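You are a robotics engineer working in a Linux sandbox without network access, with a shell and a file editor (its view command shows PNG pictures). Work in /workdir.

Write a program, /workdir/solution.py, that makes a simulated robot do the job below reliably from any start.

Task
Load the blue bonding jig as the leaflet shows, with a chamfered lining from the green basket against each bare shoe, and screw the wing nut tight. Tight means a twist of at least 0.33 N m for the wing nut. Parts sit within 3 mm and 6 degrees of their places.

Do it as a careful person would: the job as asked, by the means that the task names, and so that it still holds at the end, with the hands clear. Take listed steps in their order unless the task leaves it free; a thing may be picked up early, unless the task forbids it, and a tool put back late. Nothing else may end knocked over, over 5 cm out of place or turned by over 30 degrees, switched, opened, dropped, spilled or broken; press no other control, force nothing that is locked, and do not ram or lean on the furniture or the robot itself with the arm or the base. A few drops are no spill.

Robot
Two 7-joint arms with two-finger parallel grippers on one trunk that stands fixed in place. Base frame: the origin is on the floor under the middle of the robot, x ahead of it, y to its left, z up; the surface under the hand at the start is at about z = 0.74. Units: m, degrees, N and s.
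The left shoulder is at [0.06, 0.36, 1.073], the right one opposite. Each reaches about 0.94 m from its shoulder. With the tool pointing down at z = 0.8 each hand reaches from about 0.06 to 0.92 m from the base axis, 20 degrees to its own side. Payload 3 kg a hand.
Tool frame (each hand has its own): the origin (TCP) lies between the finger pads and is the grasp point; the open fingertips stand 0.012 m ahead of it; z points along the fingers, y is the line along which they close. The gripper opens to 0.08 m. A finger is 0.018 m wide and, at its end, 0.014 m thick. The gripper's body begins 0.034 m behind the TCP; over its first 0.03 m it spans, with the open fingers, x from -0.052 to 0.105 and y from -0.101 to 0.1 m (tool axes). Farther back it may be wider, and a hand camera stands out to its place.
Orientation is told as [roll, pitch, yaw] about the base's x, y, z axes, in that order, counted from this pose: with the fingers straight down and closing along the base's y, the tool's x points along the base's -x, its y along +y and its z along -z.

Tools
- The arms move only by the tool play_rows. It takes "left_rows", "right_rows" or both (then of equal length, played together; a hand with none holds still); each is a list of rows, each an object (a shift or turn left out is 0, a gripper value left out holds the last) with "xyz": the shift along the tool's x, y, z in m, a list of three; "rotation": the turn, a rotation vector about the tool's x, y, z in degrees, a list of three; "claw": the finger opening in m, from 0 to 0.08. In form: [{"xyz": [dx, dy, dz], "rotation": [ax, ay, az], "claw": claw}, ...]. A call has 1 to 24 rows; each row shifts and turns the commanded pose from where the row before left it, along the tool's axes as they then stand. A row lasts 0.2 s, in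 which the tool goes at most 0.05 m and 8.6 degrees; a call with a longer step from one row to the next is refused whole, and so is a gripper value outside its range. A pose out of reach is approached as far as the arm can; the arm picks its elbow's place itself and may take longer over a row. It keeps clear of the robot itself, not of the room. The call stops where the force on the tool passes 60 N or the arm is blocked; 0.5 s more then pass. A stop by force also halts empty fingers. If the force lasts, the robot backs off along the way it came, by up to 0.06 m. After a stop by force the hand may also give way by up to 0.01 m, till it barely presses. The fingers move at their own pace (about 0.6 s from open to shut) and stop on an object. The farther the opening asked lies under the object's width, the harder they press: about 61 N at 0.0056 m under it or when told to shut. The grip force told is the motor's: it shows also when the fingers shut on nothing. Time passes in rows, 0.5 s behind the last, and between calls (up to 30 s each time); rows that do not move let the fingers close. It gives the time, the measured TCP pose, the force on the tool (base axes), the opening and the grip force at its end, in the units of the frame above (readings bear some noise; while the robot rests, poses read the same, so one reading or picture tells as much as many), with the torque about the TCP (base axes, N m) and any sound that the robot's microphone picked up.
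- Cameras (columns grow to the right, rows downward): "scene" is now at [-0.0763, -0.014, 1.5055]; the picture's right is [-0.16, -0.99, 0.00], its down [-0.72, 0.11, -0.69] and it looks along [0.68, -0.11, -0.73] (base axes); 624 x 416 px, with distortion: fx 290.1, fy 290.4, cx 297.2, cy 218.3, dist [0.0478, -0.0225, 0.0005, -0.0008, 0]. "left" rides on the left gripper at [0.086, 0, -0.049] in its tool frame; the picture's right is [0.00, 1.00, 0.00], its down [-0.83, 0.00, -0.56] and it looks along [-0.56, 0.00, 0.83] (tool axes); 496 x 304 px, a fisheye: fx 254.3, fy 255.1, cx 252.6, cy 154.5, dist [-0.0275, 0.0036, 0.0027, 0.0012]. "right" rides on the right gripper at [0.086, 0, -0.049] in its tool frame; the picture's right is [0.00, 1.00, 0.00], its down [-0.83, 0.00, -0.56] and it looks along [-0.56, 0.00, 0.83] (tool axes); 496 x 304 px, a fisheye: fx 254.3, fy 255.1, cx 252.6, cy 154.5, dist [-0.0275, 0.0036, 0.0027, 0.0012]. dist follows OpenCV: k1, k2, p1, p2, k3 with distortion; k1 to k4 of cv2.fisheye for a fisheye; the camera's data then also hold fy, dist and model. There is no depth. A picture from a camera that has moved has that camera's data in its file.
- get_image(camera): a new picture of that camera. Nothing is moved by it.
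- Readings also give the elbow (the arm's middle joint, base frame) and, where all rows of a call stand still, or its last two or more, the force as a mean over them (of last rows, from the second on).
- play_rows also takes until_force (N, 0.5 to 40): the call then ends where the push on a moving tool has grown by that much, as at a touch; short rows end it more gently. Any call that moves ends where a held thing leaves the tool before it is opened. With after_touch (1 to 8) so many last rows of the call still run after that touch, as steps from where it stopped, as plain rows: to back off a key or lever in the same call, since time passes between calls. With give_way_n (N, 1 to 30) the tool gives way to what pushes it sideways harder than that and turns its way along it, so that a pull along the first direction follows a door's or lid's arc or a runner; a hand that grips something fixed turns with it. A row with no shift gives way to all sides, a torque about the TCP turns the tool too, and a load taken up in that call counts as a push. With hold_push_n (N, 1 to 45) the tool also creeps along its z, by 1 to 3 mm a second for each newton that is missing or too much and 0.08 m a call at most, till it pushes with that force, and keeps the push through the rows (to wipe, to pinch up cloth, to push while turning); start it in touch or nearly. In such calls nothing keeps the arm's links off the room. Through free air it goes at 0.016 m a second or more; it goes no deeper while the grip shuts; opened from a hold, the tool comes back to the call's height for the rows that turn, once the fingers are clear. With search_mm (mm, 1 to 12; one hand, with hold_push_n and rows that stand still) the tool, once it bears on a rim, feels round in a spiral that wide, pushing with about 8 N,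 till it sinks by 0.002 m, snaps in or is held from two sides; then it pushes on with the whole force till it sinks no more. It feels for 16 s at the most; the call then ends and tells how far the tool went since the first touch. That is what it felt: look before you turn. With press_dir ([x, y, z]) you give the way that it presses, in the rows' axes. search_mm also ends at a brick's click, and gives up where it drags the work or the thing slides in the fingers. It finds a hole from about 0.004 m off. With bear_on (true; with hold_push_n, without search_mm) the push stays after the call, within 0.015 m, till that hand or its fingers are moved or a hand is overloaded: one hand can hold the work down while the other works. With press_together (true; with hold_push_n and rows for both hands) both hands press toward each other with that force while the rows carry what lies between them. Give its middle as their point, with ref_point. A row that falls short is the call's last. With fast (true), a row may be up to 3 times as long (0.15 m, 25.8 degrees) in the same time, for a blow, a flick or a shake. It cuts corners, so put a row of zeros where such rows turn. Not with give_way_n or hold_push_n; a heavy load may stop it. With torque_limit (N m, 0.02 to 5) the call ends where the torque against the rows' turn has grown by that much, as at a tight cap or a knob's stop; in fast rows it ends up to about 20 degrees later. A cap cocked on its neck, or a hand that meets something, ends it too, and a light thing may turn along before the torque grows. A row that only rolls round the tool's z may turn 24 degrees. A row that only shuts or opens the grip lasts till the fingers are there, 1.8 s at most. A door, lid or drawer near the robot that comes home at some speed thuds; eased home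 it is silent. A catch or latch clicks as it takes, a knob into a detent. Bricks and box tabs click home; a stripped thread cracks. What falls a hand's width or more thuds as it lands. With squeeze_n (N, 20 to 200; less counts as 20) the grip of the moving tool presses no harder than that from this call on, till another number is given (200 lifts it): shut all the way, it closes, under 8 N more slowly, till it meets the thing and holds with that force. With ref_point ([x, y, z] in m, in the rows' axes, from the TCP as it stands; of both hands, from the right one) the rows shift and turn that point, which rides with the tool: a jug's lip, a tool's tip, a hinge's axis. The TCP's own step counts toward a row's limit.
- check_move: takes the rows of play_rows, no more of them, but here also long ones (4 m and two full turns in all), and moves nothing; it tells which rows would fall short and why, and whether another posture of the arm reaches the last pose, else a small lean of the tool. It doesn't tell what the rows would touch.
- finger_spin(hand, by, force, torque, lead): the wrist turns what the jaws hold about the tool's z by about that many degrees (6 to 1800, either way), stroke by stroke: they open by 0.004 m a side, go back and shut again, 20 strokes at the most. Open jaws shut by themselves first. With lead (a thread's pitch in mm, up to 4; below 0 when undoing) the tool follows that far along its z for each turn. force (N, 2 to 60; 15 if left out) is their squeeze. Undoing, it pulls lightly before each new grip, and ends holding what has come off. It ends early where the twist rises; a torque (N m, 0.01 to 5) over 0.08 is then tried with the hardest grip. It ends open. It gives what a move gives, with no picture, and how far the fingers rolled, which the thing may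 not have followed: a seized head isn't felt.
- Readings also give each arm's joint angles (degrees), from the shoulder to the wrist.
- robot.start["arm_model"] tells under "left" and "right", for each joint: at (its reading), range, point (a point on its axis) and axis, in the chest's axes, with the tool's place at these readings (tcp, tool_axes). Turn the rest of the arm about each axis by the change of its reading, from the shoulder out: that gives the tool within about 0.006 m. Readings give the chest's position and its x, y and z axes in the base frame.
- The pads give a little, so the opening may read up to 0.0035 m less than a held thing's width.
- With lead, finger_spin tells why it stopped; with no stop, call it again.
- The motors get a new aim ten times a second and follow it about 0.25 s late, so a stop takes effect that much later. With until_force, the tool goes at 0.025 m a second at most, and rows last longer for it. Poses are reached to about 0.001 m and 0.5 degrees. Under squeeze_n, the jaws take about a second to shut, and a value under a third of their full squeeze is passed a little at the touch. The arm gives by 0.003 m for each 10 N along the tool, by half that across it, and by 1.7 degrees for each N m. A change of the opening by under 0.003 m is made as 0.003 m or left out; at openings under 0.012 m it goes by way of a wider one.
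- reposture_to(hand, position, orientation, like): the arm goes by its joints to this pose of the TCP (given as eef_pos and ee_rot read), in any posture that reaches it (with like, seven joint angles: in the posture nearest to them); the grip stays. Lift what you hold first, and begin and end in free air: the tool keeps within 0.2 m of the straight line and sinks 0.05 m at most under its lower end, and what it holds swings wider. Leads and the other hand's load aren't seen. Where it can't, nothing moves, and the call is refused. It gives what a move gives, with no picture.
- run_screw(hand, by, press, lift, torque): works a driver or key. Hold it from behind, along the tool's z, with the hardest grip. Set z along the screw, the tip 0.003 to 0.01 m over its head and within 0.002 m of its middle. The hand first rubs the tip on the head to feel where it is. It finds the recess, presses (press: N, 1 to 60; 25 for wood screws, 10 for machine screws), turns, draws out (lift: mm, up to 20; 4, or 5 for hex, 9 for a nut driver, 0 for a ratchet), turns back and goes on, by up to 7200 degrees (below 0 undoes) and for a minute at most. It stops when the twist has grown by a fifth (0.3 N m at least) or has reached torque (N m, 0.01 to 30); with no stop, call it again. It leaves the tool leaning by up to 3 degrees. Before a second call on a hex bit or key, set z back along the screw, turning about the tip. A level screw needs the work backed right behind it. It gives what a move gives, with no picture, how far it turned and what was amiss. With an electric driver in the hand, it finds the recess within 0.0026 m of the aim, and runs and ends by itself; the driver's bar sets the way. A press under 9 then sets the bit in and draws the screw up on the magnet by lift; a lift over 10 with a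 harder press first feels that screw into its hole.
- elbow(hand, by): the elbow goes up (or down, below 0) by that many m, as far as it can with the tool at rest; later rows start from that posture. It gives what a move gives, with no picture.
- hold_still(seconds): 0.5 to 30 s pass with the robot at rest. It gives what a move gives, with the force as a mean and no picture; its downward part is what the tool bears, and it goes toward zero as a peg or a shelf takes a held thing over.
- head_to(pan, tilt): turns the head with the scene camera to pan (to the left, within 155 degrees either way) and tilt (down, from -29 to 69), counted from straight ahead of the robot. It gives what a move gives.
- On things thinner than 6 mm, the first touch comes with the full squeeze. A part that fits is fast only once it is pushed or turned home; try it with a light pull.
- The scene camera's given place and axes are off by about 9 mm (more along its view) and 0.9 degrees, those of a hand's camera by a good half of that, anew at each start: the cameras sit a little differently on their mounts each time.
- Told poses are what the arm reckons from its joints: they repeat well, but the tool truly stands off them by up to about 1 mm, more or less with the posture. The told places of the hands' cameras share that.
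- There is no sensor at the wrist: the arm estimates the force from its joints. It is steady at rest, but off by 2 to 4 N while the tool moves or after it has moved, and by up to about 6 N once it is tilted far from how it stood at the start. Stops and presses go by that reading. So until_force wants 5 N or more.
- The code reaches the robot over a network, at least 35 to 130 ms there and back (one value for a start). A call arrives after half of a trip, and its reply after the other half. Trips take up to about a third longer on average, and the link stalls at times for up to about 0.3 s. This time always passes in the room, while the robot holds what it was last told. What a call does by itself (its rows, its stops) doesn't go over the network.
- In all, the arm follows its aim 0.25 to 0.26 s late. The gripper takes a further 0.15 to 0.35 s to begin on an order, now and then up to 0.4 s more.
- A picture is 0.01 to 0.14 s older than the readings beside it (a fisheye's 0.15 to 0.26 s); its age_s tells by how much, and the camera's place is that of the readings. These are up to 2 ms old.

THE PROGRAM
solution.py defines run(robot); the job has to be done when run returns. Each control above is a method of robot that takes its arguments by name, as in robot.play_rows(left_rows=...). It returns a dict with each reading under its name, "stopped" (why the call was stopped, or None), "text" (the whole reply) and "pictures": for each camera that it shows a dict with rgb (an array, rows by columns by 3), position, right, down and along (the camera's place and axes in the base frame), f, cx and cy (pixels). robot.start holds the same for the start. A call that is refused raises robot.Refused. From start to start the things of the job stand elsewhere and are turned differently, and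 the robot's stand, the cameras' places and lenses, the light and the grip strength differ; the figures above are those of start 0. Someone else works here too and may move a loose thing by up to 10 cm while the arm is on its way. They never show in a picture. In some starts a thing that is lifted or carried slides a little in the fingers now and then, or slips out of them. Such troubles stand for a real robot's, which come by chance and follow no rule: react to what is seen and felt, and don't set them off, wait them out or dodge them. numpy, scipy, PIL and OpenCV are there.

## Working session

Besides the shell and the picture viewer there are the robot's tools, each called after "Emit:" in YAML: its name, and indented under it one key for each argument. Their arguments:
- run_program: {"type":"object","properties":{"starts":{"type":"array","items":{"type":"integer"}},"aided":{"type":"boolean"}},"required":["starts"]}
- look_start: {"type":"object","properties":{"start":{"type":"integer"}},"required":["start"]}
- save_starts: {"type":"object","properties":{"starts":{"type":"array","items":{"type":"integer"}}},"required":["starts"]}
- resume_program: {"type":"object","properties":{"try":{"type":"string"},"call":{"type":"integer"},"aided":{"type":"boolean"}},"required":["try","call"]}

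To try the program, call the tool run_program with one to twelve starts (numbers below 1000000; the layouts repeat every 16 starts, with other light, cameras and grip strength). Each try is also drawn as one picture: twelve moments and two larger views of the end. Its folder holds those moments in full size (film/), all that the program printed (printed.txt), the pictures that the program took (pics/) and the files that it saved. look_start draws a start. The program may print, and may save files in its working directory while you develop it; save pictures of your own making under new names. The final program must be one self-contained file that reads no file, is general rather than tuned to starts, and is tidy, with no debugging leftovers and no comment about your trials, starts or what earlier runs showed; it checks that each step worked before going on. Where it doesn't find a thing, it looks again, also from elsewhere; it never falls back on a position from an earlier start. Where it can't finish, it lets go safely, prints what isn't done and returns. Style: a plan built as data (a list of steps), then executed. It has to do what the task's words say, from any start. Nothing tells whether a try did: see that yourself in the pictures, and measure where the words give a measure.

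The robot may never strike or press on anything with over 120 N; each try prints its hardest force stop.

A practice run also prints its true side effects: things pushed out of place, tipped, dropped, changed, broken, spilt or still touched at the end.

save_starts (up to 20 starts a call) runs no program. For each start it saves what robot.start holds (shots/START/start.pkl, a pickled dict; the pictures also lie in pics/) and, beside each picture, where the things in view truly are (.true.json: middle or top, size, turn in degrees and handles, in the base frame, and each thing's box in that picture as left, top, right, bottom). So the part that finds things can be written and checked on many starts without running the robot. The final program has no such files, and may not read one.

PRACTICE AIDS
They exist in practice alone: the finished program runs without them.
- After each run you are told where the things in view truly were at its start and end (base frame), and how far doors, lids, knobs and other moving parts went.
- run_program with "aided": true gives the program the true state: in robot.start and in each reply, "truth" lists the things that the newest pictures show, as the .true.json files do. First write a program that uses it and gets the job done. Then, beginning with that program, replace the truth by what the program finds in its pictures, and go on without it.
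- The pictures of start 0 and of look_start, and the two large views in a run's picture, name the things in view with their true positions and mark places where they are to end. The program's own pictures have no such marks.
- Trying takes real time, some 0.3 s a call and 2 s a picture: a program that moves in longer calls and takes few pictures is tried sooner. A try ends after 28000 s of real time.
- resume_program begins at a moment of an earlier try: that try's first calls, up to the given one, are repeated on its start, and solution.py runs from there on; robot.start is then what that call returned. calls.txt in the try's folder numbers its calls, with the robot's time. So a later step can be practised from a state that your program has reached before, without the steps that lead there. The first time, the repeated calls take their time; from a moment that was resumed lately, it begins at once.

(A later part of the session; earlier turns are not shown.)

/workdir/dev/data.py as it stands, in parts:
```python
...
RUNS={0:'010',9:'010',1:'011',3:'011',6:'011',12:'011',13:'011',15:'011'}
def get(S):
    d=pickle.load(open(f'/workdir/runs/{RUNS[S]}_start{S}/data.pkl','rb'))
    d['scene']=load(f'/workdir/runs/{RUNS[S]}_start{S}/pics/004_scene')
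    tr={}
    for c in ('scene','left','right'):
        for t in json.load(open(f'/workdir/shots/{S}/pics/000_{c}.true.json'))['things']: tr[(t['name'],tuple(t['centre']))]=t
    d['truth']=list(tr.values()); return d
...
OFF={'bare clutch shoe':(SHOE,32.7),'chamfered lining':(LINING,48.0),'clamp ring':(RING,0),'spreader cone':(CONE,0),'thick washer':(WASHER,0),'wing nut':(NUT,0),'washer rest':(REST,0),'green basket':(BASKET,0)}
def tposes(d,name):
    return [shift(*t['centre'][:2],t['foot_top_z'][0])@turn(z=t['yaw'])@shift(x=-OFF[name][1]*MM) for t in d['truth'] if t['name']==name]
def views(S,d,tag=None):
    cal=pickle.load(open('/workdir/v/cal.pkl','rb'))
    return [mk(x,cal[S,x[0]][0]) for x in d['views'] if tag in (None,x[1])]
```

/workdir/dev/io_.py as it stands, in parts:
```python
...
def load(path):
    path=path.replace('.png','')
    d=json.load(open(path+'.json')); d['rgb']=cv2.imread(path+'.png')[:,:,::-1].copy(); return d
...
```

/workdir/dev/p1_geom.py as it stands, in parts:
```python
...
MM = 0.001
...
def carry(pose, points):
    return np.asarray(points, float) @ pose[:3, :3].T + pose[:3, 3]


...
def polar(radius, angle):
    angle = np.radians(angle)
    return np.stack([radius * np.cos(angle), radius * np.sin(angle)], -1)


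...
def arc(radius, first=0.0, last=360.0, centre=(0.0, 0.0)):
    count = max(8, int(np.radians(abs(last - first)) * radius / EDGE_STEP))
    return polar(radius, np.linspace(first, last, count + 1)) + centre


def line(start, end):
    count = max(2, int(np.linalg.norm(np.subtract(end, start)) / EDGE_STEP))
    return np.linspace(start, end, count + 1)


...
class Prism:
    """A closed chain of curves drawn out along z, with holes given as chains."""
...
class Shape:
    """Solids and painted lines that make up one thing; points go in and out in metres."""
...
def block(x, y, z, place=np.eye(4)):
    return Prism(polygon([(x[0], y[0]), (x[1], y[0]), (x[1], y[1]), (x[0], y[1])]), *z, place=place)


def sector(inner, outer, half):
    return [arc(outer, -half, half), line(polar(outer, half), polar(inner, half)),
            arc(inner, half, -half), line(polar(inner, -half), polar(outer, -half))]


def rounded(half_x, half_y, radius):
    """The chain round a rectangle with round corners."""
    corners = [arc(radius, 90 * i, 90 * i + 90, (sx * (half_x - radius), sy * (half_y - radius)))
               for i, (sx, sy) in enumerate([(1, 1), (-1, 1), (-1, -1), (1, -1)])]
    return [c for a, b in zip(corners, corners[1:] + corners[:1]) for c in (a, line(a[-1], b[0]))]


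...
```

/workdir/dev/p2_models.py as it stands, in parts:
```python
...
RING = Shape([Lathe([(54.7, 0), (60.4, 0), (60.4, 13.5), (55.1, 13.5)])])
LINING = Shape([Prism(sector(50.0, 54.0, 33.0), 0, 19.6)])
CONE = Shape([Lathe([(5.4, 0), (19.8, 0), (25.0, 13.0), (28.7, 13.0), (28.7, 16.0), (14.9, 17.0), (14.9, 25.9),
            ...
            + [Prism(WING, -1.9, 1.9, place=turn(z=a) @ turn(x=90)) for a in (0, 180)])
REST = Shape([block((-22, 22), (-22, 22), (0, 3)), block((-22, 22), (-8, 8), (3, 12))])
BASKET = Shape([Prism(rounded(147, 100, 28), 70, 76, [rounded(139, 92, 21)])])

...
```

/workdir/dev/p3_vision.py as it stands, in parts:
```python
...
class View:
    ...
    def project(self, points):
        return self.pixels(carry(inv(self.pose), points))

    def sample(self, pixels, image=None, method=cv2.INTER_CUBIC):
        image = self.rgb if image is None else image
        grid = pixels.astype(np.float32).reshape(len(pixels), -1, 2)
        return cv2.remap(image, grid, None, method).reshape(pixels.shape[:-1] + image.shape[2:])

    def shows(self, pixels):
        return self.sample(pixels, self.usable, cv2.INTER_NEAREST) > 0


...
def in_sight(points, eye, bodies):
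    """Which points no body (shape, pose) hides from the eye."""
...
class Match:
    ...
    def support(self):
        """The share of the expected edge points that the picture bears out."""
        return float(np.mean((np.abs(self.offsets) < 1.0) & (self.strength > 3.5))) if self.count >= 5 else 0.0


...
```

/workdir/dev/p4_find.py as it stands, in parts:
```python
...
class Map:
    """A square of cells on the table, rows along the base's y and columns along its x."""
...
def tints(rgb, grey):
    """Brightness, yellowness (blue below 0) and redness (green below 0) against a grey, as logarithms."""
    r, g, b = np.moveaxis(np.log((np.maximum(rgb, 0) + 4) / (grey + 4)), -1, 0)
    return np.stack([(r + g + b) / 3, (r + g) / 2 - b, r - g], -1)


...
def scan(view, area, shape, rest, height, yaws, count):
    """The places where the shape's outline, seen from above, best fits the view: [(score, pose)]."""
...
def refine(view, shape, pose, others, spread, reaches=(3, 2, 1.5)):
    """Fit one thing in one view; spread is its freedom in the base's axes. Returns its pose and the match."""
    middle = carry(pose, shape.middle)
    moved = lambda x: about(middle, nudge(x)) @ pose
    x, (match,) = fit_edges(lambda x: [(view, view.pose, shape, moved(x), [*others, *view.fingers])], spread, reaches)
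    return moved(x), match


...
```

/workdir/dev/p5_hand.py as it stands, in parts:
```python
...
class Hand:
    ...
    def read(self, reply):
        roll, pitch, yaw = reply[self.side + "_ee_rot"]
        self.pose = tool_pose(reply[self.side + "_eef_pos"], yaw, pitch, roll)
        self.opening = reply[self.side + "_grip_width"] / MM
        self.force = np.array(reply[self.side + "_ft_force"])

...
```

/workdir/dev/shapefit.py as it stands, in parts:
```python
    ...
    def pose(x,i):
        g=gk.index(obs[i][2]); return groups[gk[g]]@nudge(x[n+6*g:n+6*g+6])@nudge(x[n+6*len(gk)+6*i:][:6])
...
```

View /workdir/v/a.png

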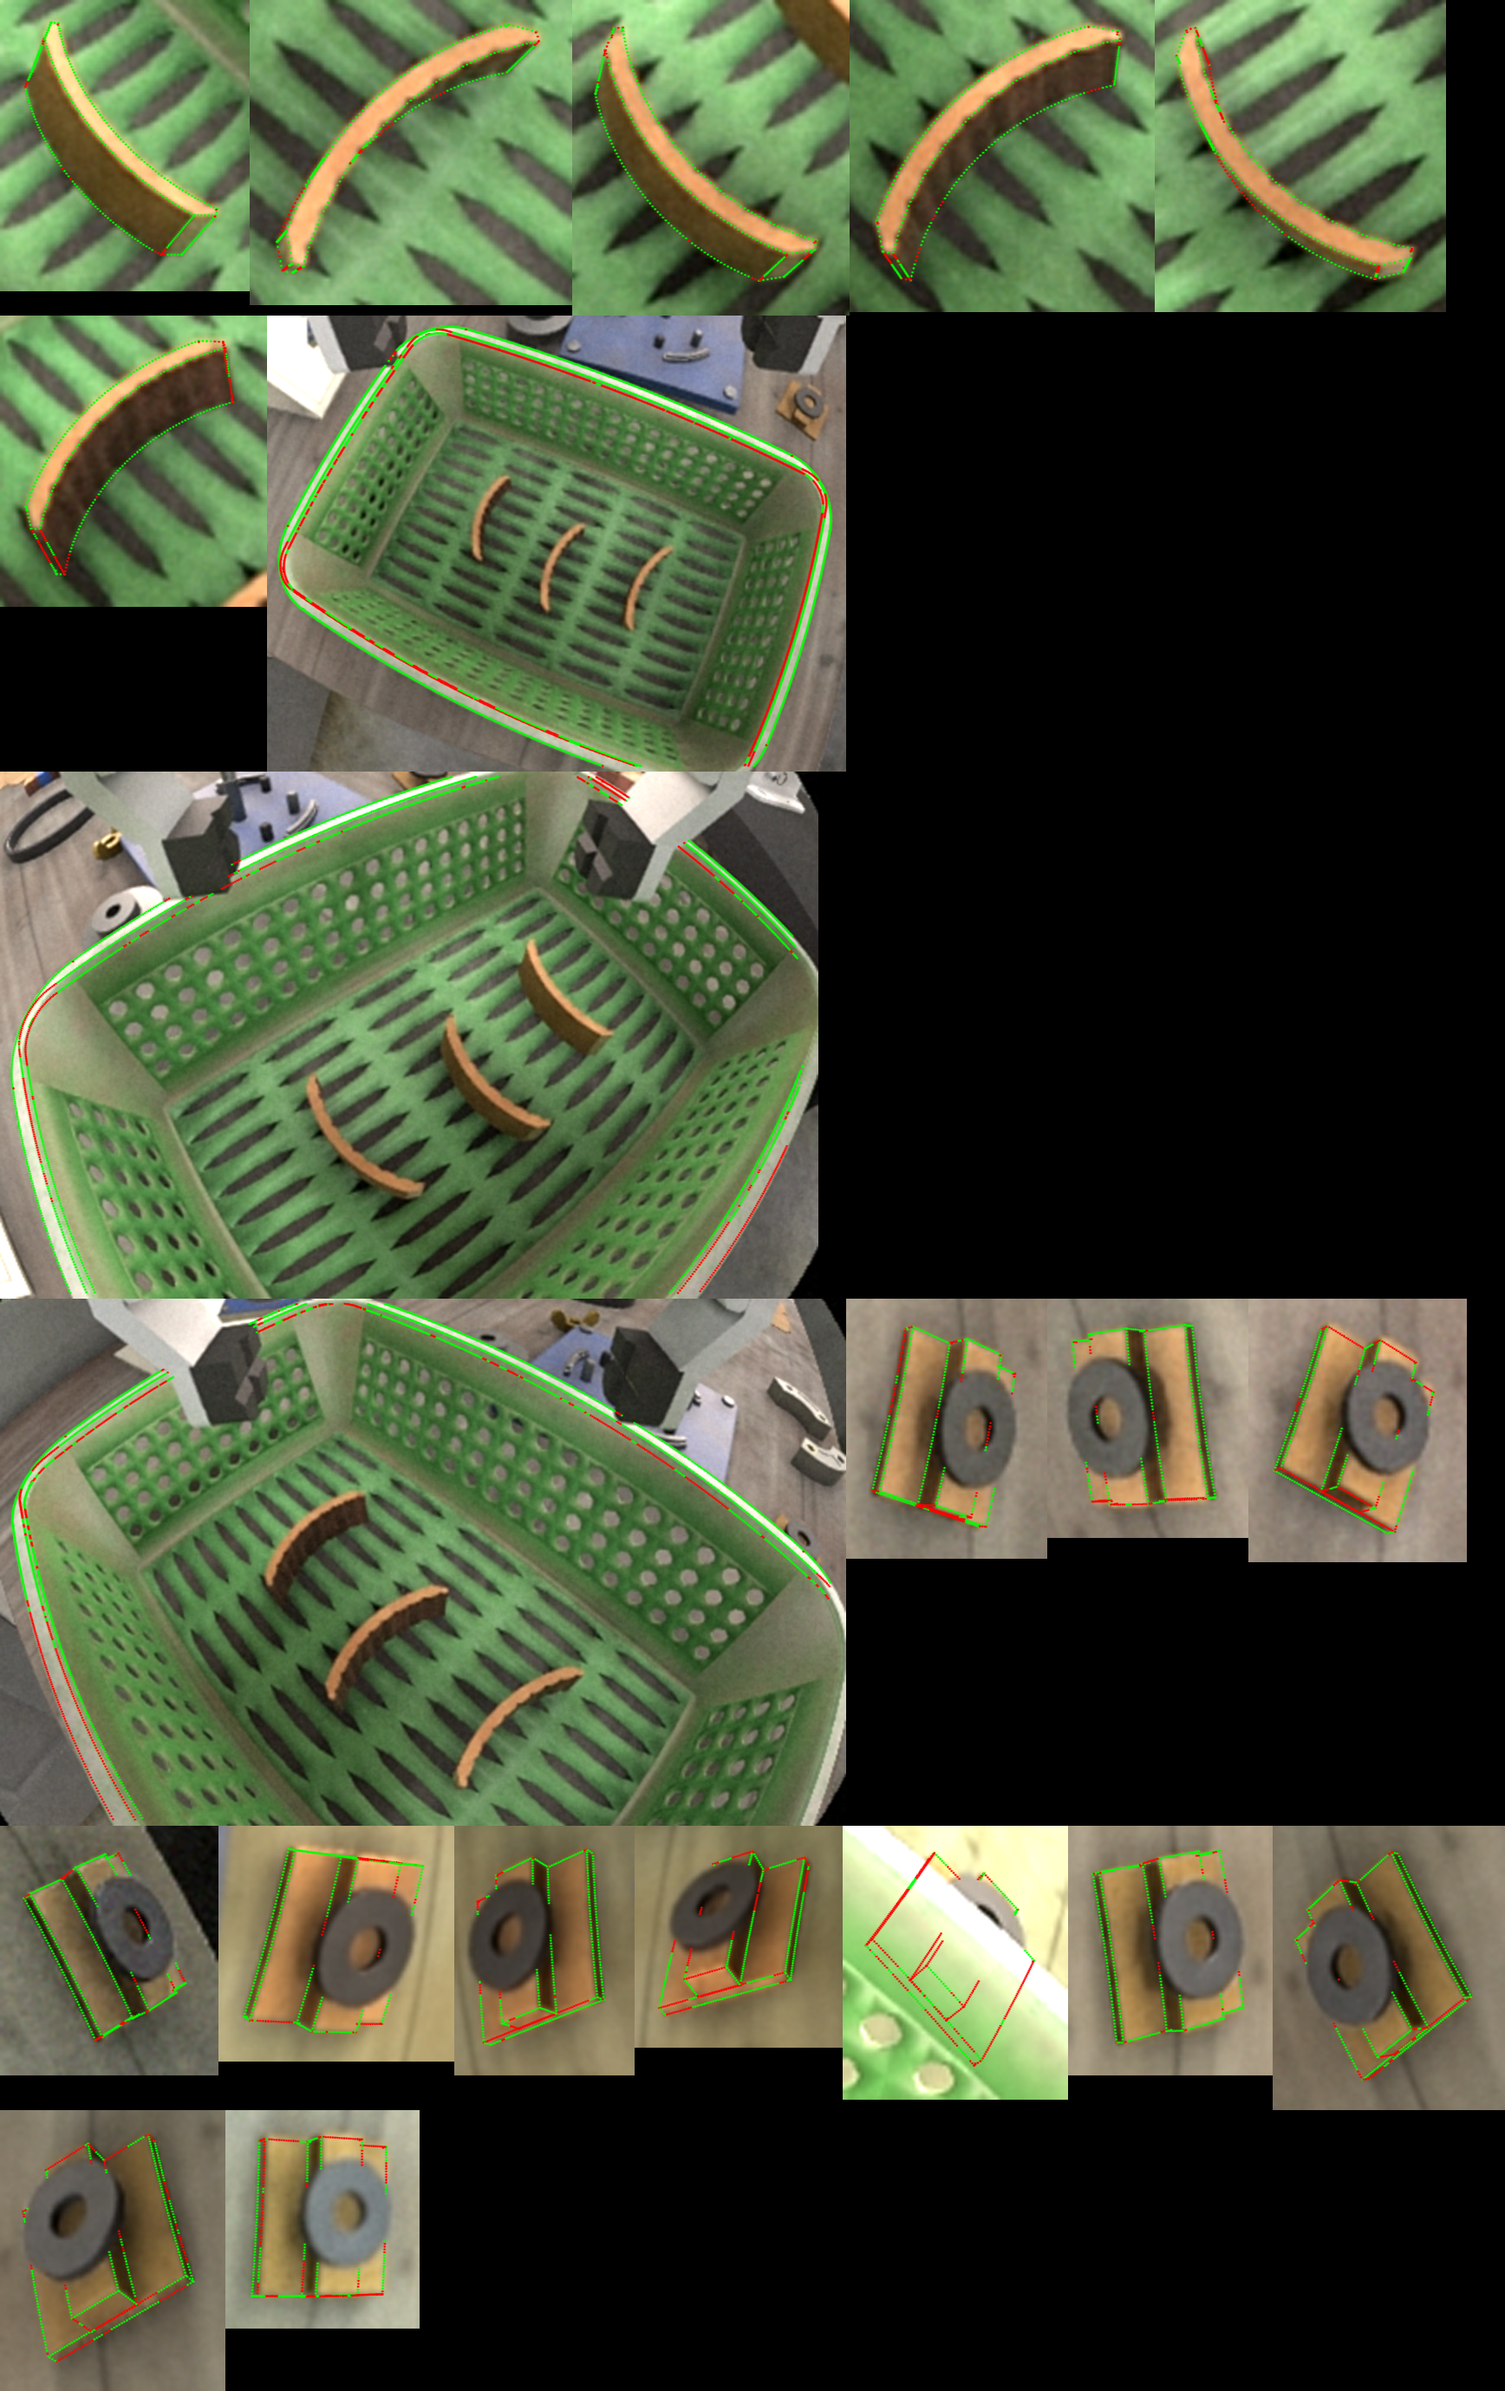

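```bash
cd /workdir/dev; python - <<'E'
s=open('p2_models.py').read()
s=s.replace('LINING = Shape([Prism(sector(50.0, 54.0, 33.0), 0, 19.6)])','''LINING = Shape([Prism([arc(54.2, -29.3, 29.3), line(polar(54.2, 29.3), polar(51.8, 34.6)),
                       line(polar(51.8, 34.6), polar(50, 34.6)), arc(50, 34.6, -34.6),
                       line(polar(50, -34.6), polar(51.8, -34.6)), line(polar(51.8, -34.6), polar(54.2, -29.3))], 0, 19.2)])''')
s=s.replace('block((-22, 22), (-22, 22), (0, 3)), block((-22, 22), (-8, 8), (3, 12))','block((-21.6, 21.6), (-21.8, 21.8), (0, 3.2)), block((-21.6, 21.6), (-7.2, 7.2), (3.2, 11.5))')
s=s.replace('Prism(rounded(147, 100, 28), 70, 76, [rounded(139, 92, 21)])','Prism(rounded(145.7, 98.9, 35), 71, 75, [rounded(140, 93.2, 29)])')
open('p2_models.py','w').write(s)
E
cat > c5.py <<'E'
from data import *
cal=pickle.load(open('/workdir/v/cal.pkl','rb'))
K={'bare clutch shoe':(0,np.arange(0,360,7.5),5),'clamp ring':(0,[0],2),'spreader cone':(0,[0],3),'thick washer':(12,[0],4),'wing nut':(0,np.arange(0,180,15),4),'chamfered lining':(3,np.arange(0,360,7.5),5),'green basket':(0,np.arange(0,180,3),1)}
for S in [int(a) for a in sys.argv[1:]]:
    d=get(S); table=cal[S,'right'][1][2,3]-0.0135
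    for v in views(S,d,'survey')+views(S,d,'basket')[:1]:
        c=v.pose[:3,3]+v.pose[:3,2]*(table-v.pose[2,3])/v.pose[2,2]
        print(S,v.tag)
        for name,(h,yaws,n) in K.items():
            t=time.time(); sh=OFF[name][0]
            area=Map(c,0.3,0.0015 if sh is not BASKET else 0.004)
            F=scan(v,area,sh,np.eye(4),table+h*MM,yaws,n); t=time.time()-t
            T=tposes(d,name); line_=''
            hit=set()
            for sc,p in F:
                p2,m=refine(v,sh,p,[],[3,3,0.5,0.01,0.01,4])
                e=[np.linalg.norm(carry(p2,sh.middle)-carry(q,sh.middle)) for q in T]; ok=min(e)<0.006
                if ok: hit.add(np.argmin(e))
                line_+=f" {'*' if ok else ''}{sc:.2f}/{m.support():.2f}"
            for i,q in enumerate(T):
                px=v.project(carry(q,sh.points)); vis=np.mean(v.shows(px)&in_sight(carry(q,sh.points),v.pose[:3,3],v.fingers))
                if i not in hit and vis>0.8 and np.abs(carry(q,sh.middle)-c).max()<0.3: line_+=f' MISS({np.linalg.norm(carry(q,sh.middle)-v.pose[:3,3]):.2f})'
            print(f'   {name[-6:]} {t:.1f}s',line_)
E
python c5.py 0 13
```

```text
0 survey
   h shoe 0.8s  *0.76/0.86 0.45/0.49 0.43/0.51 0.42/0.64 0.40/0.61
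   p ring 0.1s  0.73/0.58 0.60/0.51 MISS(0.36)
   r cone 0.1s  *0.76/0.96 0.45/0.74 0.39/0.65
   washer 0.0s  0.79/0.82 0.44/0.50 0.42/0.41 0.39/0.41
   ng nut 0.5s  0.39/0.50 0.39/0.50 *0.38/0.84 0.37/0.42
   lining 0.6s  0.87/0.53 0.87/0.67 0.85/0.61 0.85/0.60 0.85/0.57 MISS(0.35)
   basket 0.2s  0.38/0.46
0 survey
   h shoe 0.7s  *0.73/0.82 0.41/0.70 0.40/0.58 0.38/0.63 *0.37/0.87
   p ring 0.1s  *0.84/0.90 0.65/0.47
   r cone 0.1s  *0.65/0.86 0.39/0.45 0.37/0.53
   washer 0.0s  0.73/0.83 0.47/0.52 0.45/0.54 0.42/0.41
   ng nut 0.4s  *0.43/0.63 0.37/0.43 0.37/0.56 0.35/0.51
   lining 0.6s  0.85/0.42 0.84/0.62 0.84/0.54 0.84/0.63 0.84/0.51
   basket 0.2s  0.31/0.43
0 survey
   h shoe 0.7s  *0.77/0.85 *0.73/0.85 *0.73/0.90 0.39/0.60 0.36/0.66
   p ring 0.1s  *0.37/0.96 0.35/0.47
   r cone 0.1s  0.51/0.64 0.30/0.55 0.30/0.58
   washer 0.0s  *0.71/0.90 0.43/0.39 0.42/0.44 0.41/0.45
   ng nut 0.4s  *0.38/0.76 0.36/0.37 0.36/0.55 0.36/0.57
   lining 0.5s  0.86/0.61 0.85/0.61 0.84/0.63 0.84/0.62 0.83/0.52 MISS(0.40) MISS(0.42)
   basket 0.2s  0.34/0.41
0 basket
   h shoe 0.7s  0.39/0.71 0.36/0.48 0.35/0.50 0.35/0.51 0.34/0.55
   p ring 0.1s  0.39/0.51 0.32/0.53
   r cone 0.1s  *0.68/0.81 0.45/0.65 0.33/0.49
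   washer 0.0s  0.72/0.89 *0.64/0.91 0.32/0.51 0.31/0.73
   ng nut 0.4s  0.39/0.56 0.39/0.53 0.37/0.54 0.37/0.44
   lining 0.6s  0.82/0.64 0.80/0.54 *0.80/0.89 0.80/0.53 0.79/0.49 MISS(0.28) MISS(0.28)
   basket 0.2s  *0.75/0.71
13 survey
   h shoe 0.7s  0.45/0.55 *0.43/0.92 0.41/0.43 0.40/0.47 0.40/0.46
   p ring 0.1s  *0.89/0.93 0.76/0.49
   r cone 0.1s  *0.75/0.93 0.41/0.65 0.39/0.55
   washer 0.0s  0.77/0.89 0.45/0.37 0.43/0.46 0.43/0.62
   ng nut 0.5s  0.42/0.45 0.39/0.37 0.39/0.51 0.39/0.51 MISS(0.28)
   lining 0.6s  0.87/0.56 0.87/0.47 0.87/0.47 0.87/0.69 0.85/0.47
   basket 0.3s  0.47/0.41
13 survey
   h shoe 0.8s  *0.72/0.80 *0.72/0.88 *0.71/0.87 0.42/0.46 0.41/0.26
   p ring 0.1s  *0.85/0.89 0.74/0.45
   r cone 0.1s  *0.70/0.85 0.39/0.56 0.38/0.48
   washer 0.1s  0.65/0.76 0.49/0.57 0.46/0.33 0.43/0.47
   ng nut 0.5s  0.37/0.29 0.37/0.47 0.36/0.40 0.35/0.40 MISS(0.36)
   lining 0.6s  0.86/0.51 0.86/0.45 0.86/0.43 0.85/0.65 0.85/0.61
   basket 0.3s  0.29/0.32
13 survey
   h shoe 0.7s  *0.73/0.75 *0.72/0.85 *0.71/0.81 0.40/0.34 0.40/0.38
   p ring 0.1s  0.63/0.40 0.60/0.54 MISS(0.39)
   r cone 0.1s  0.55/0.60 0.36/0.40 0.33/0.45
   washer 0.1s  *0.74/0.88 0.47/0.52 0.46/0.44 0.43/0.54
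   ng nut 0.5s  0.40/0.59 0.39/0.57 0.39/0.40 0.39/0.42 MISS(0.38)
   lining 0.6s  0.85/0.51 0.84/0.52 0.82/0.70 0.82/0.62 0.81/0.38 MISS(0.42) MISS(0.44) MISS(0.45)
   basket 0.2s  0.34/0.36
13 basket
   h shoe 0.7s  0.39/0.58 0.37/0.55 0.36/0.50 0.36/0.49 0.36/0.45
   p ring 0.1s  0.38/0.61 0.36/0.47
   r cone 0.1s  *0.73/0.88 0.58/0.68 0.39/0.64
   washer 0.0s  0.73/0.92 *0.71/0.98 0.43/0.64 0.37/0.51
   ng nut 0.4s  0.42/0.46 0.40/0.43 0.38/0.62 0.38/0.44 MISS(0.44)
   lining 0.5s  0.85/0.45 0.84/0.49 0.83/0.47 0.83/0.54 0.82/0.39 MISS(0.29) MISS(0.28) MISS(0.28)
   basket 0.2s  *0.65/0.73
```

```bash
cd /workdir/dev; cat > c6.py <<'E'
from data import *
cal=pickle.load(open('/workdir/v/cal.pkl','rb'))
PT={'bare clutch shoe':[[*polar(r,a),19.5] for r in (31,44) for a in (-20,0,15)],'clamp ring':[[*polar(57.6,a),13.5] for a in range(0,360,30)],'spreader cone':[[*polar(r,a),z] for a in range(0,360,45) for r,z in ((10,26),)],'thick washer':[[*polar(10,a),3.5] for a in range(0,360,45)],'wing nut':[[*polar(7.8,a),10.3] for a in range(30,360,60)],'chamfered lining':[[*polar(52.2,a),19.2] for a in range(-25,26,10)],'washer rest':[[x,y,3] for x in (-17,17) for y in (-17,17)]}
for name in PT:
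  print(name)
  for S in RUNS:
    d=get(S); out=[]
    for v in views(S,d):
        for P in tposes(d,name):
            pts=carry(P,np.array(PT[name])*MM); px=v.project(pts)
            if not (v.shows(px)&in_sight(pts,v.pose[:3,3],v.fingers)).all() or np.linalg.norm(pts[0]-v.pose[:3,3])>0.34: continue
            if (name=='chamfered lining')!=(v.tag=='basket'): continue
            P,m=refine(v,OFF[name][0],P,[],[2,2,.5,.01,.01,2]); px=v.project(carry(P,np.array(PT[name])*MM))
            c=carry(P,OFF[name][0].middle); R=np.linalg.norm(OFF[name][0].box[1,:2]-OFF[name][0].middle[:2])+0.012
            bg=v.project(np.array([[*(c[:2]+polar(R,a)),P[2,3]] for a in range(0,360,15)])); bg=bg[v.shows(bg)]
            out.append(np.r_[tints(np.median(v.sample(px),0),100.),tints(np.median(v.sample(bg),0),100.)])
    if out: out=np.array(out); print('  ',S,len(out),np.percentile(out[:,:3],10,0),np.percentile(out[:,:3],90,0),'bg',np.median(out[:,3:],0))
E
python c6.py
```

```text
bare clutch shoe
   0 9 [0.1  0.08 0.01] [0.53 0.13 0.04] bg [0.05 0.14 0.07]
   9 11 [ 0.3   0.06 -0.04] [ 0.57  0.11 -0.02] bg [0.05 0.16 0.07]
   1 10 [0.09 0.04 0.01] [0.47 0.12 0.02] bg [0.06 0.12 0.05]
   3 12 [-0.11 -0.   -0.  ] [0.74 0.05 0.05] bg [-0.28  0.11  0.07]
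   6 12 [ 0.11 -0.04 -0.12] [0.34 0.02 0.05] bg [0.09 0.05 0.07]
   12 15 [ 0.19 -0.01 -0.01] [0.7  0.13 0.01] bg [-0.05  0.15  0.04]
   13 12 [0.12 0.02 0.  ] [0.85 0.15 0.09] bg [0.12 0.26 0.09]
   15 20 [ 0.22 -0.02 -0.06] [0.74 0.1  0.03] bg [0.14 0.07 0.05]
clamp ring
   0 2 [-0.51  0.06  0.02] [-0.48  0.07  0.03] bg [-0.02  0.15  0.1 ]
   9 3 [-0.36  0.03 -0.02] [-0.23  0.1   0.01] bg [0.1  0.16 0.08]
   1 5 [-0.46  0.   -0.01] [-0.15  0.1   0.02] bg [0.19 0.14 0.05]
   3 3 [-0.71 -0.02  0.03] [-0.45 -0.    0.05] bg [-0.28  0.11  0.05]
   6 3 [-0.42 -0.04 -0.07] [-0.3   0.01  0.06] bg [0.07 0.06 0.06]
   12 7 [-0.67  0.   -0.  ] [-0.19  0.13  0.03] bg [-0.19  0.15  0.05]
   13 6 [-0.41  0.07  0.01] [-0.01  0.17  0.08] bg [0.25 0.31 0.05]
spreader cone
   0 11 [-0.22  0.09  0.  ] [0.14 0.14 0.04] bg [-0.12  0.07  0.05]
   9 4 [-0.1   0.07 -0.03] [ 0.16  0.09 -0.02] bg [-0.07  0.17  0.06]
   1 9 [-0.28  0.03  0.  ] [0.03 0.11 0.01] bg [-0.07 -0.04  0.02]
   3 9 [-0.52  0.03 -0.01] [-0.04  0.06  0.05] bg [-0.31  0.14  0.04]
   6 9 [-0.05 -0.05 -0.11] [ 0.14 -0.    0.05] bg [-0.06  0.01  0.05]
   12 8 [-0.55  0.07  0.  ] [-0.16  0.16  0.03] bg [-0.31  0.24  0.06]
   13 9 [-0.48  0.07  0.  ] [0.06 0.13 0.08] bg [0.05 0.17 0.06]
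   15 7 [ 0.05  0.02 -0.06] [0.16 0.1  0.03] bg [-0.01  0.17  0.05]
thick washer
   0 6 [-0.51  0.06  0.01] [-0.37  0.09  0.04] bg [-0.18  0.17  0.1 ]
   9 5 [-0.74  0.04 -0.02] [-0.42  0.06 -0.01] bg [-0.28  0.16  0.06]
   1 6 [-0.72  0.01 -0.  ] [-0.44  0.09  0.02] bg [-0.08  0.13  0.05]
   3 5 [-0.87  0.    0.04] [-0.64  0.03  0.09] bg [-0.54  0.14  0.05]
   6 6 [-0.4  -0.09 -0.1 ] [-0.24 -0.03  0.07] bg [-0.08  0.08  0.08]
   12 5 [-0.75  0.02 -0.01] [-0.39  0.1   0.02] bg [-0.12  0.18  0.04]
   13 6 [-0.84  0.08  0.01] [-0.34  0.14  0.08] bg [0.01 0.37 0.08]
   15 6 [-0.54 -0.06 -0.06] [-0.05  0.06  0.03] bg [-0.08  0.22  0.09]
wing nut
   0 12 [-0.16  0.55  0.17] [0.15 0.76 0.2 ] bg [-0.04  0.1   0.03]
   9 5 [-0.27  0.87  0.14] [-0.06  1.12  0.17] bg [-0.19  0.18  0.1 ]
   1 11 [-0.16  0.76  0.2 ] [0.07 0.95 0.24] bg [-0.06  0.01  0.04]
   3 6 [-0.45  0.5   0.17] [-0.26  0.67  0.22] bg [-0.21  0.13  0.04]
   6 5 [-0.29  0.45 -0.01] [-0.05  0.75  0.18] bg [-0.03  0.06 -0.07]
   12 11 [-0.6   0.81  0.16] [-0.15  1.12  0.21] bg [-0.36  0.19  0.07]
   13 11 [-0.51  0.98  0.17] [0.01 1.13 0.25] bg [0.01 0.28 0.07]
   15 10 [-0.27  0.63  0.13] [0.08 0.84 0.23] bg [ 0.01  0.12 -0.01]
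chamfered lining
   0 9 [0.09 0.49 0.28] [0.25 0.58 0.36] bg [-0.32  0.28 -0.31]
   9 9 [-0.1   0.48  0.18] [0.27 0.59 0.27] bg [-0.26  0.27 -0.25]
   1 9 [-0.03  0.54  0.21] [0.21 0.66 0.28] bg [-0.27  0.27 -0.25]
   3 9 [-0.11  0.45  0.21] [0.07 0.56 0.31] bg [-0.37  0.23 -0.32]
   6 9 [-0.21  0.35  0.05] [0.01 0.41 0.11] bg [-0.45  0.16 -0.49]
   12 9 [-0.27  0.48  0.2 ] [-0.09  0.57  0.25] bg [-0.32  0.19 -0.34]
   13 7 [0.2  0.41 0.2 ] [0.44 0.5  0.26] bg [-0.09  0.34 -0.27]
   15 9 [0.08 0.48 0.2 ] [0.26 0.58 0.27] bg [-0.17  0.19 -0.38]
washer rest
   0 6 [-0.19  0.48  0.25] [-0.02  0.54  0.28] bg [-0.11  0.16  0.08]
   9 5 [-0.45  0.53  0.17] [-0.16  0.58  0.18] bg [-0.25  0.15  0.06]
   1 6 [-0.47  0.34  0.23] [-0.14  0.4   0.25] bg [-0.03  0.14  0.07]
   3 4 [-0.44  0.36  0.19] [-0.22  0.39  0.21] bg [-0.45  0.15  0.06]
   6 6 [-0.17  0.37  0.08] [0.09 0.41 0.24] bg [-0.05  0.07  0.07]
   12 5 [-0.54  0.44  0.21] [-0.18  0.51  0.27] bg [-0.09  0.1   0.04]
   13 6 [-0.39  0.63  0.27] [0.08 0.71 0.34] bg [0.07 0.34 0.08]
   15 6 [-0.43  0.5   0.15] [-0.01  0.6   0.24] bg [0.   0.2  0.07]
```

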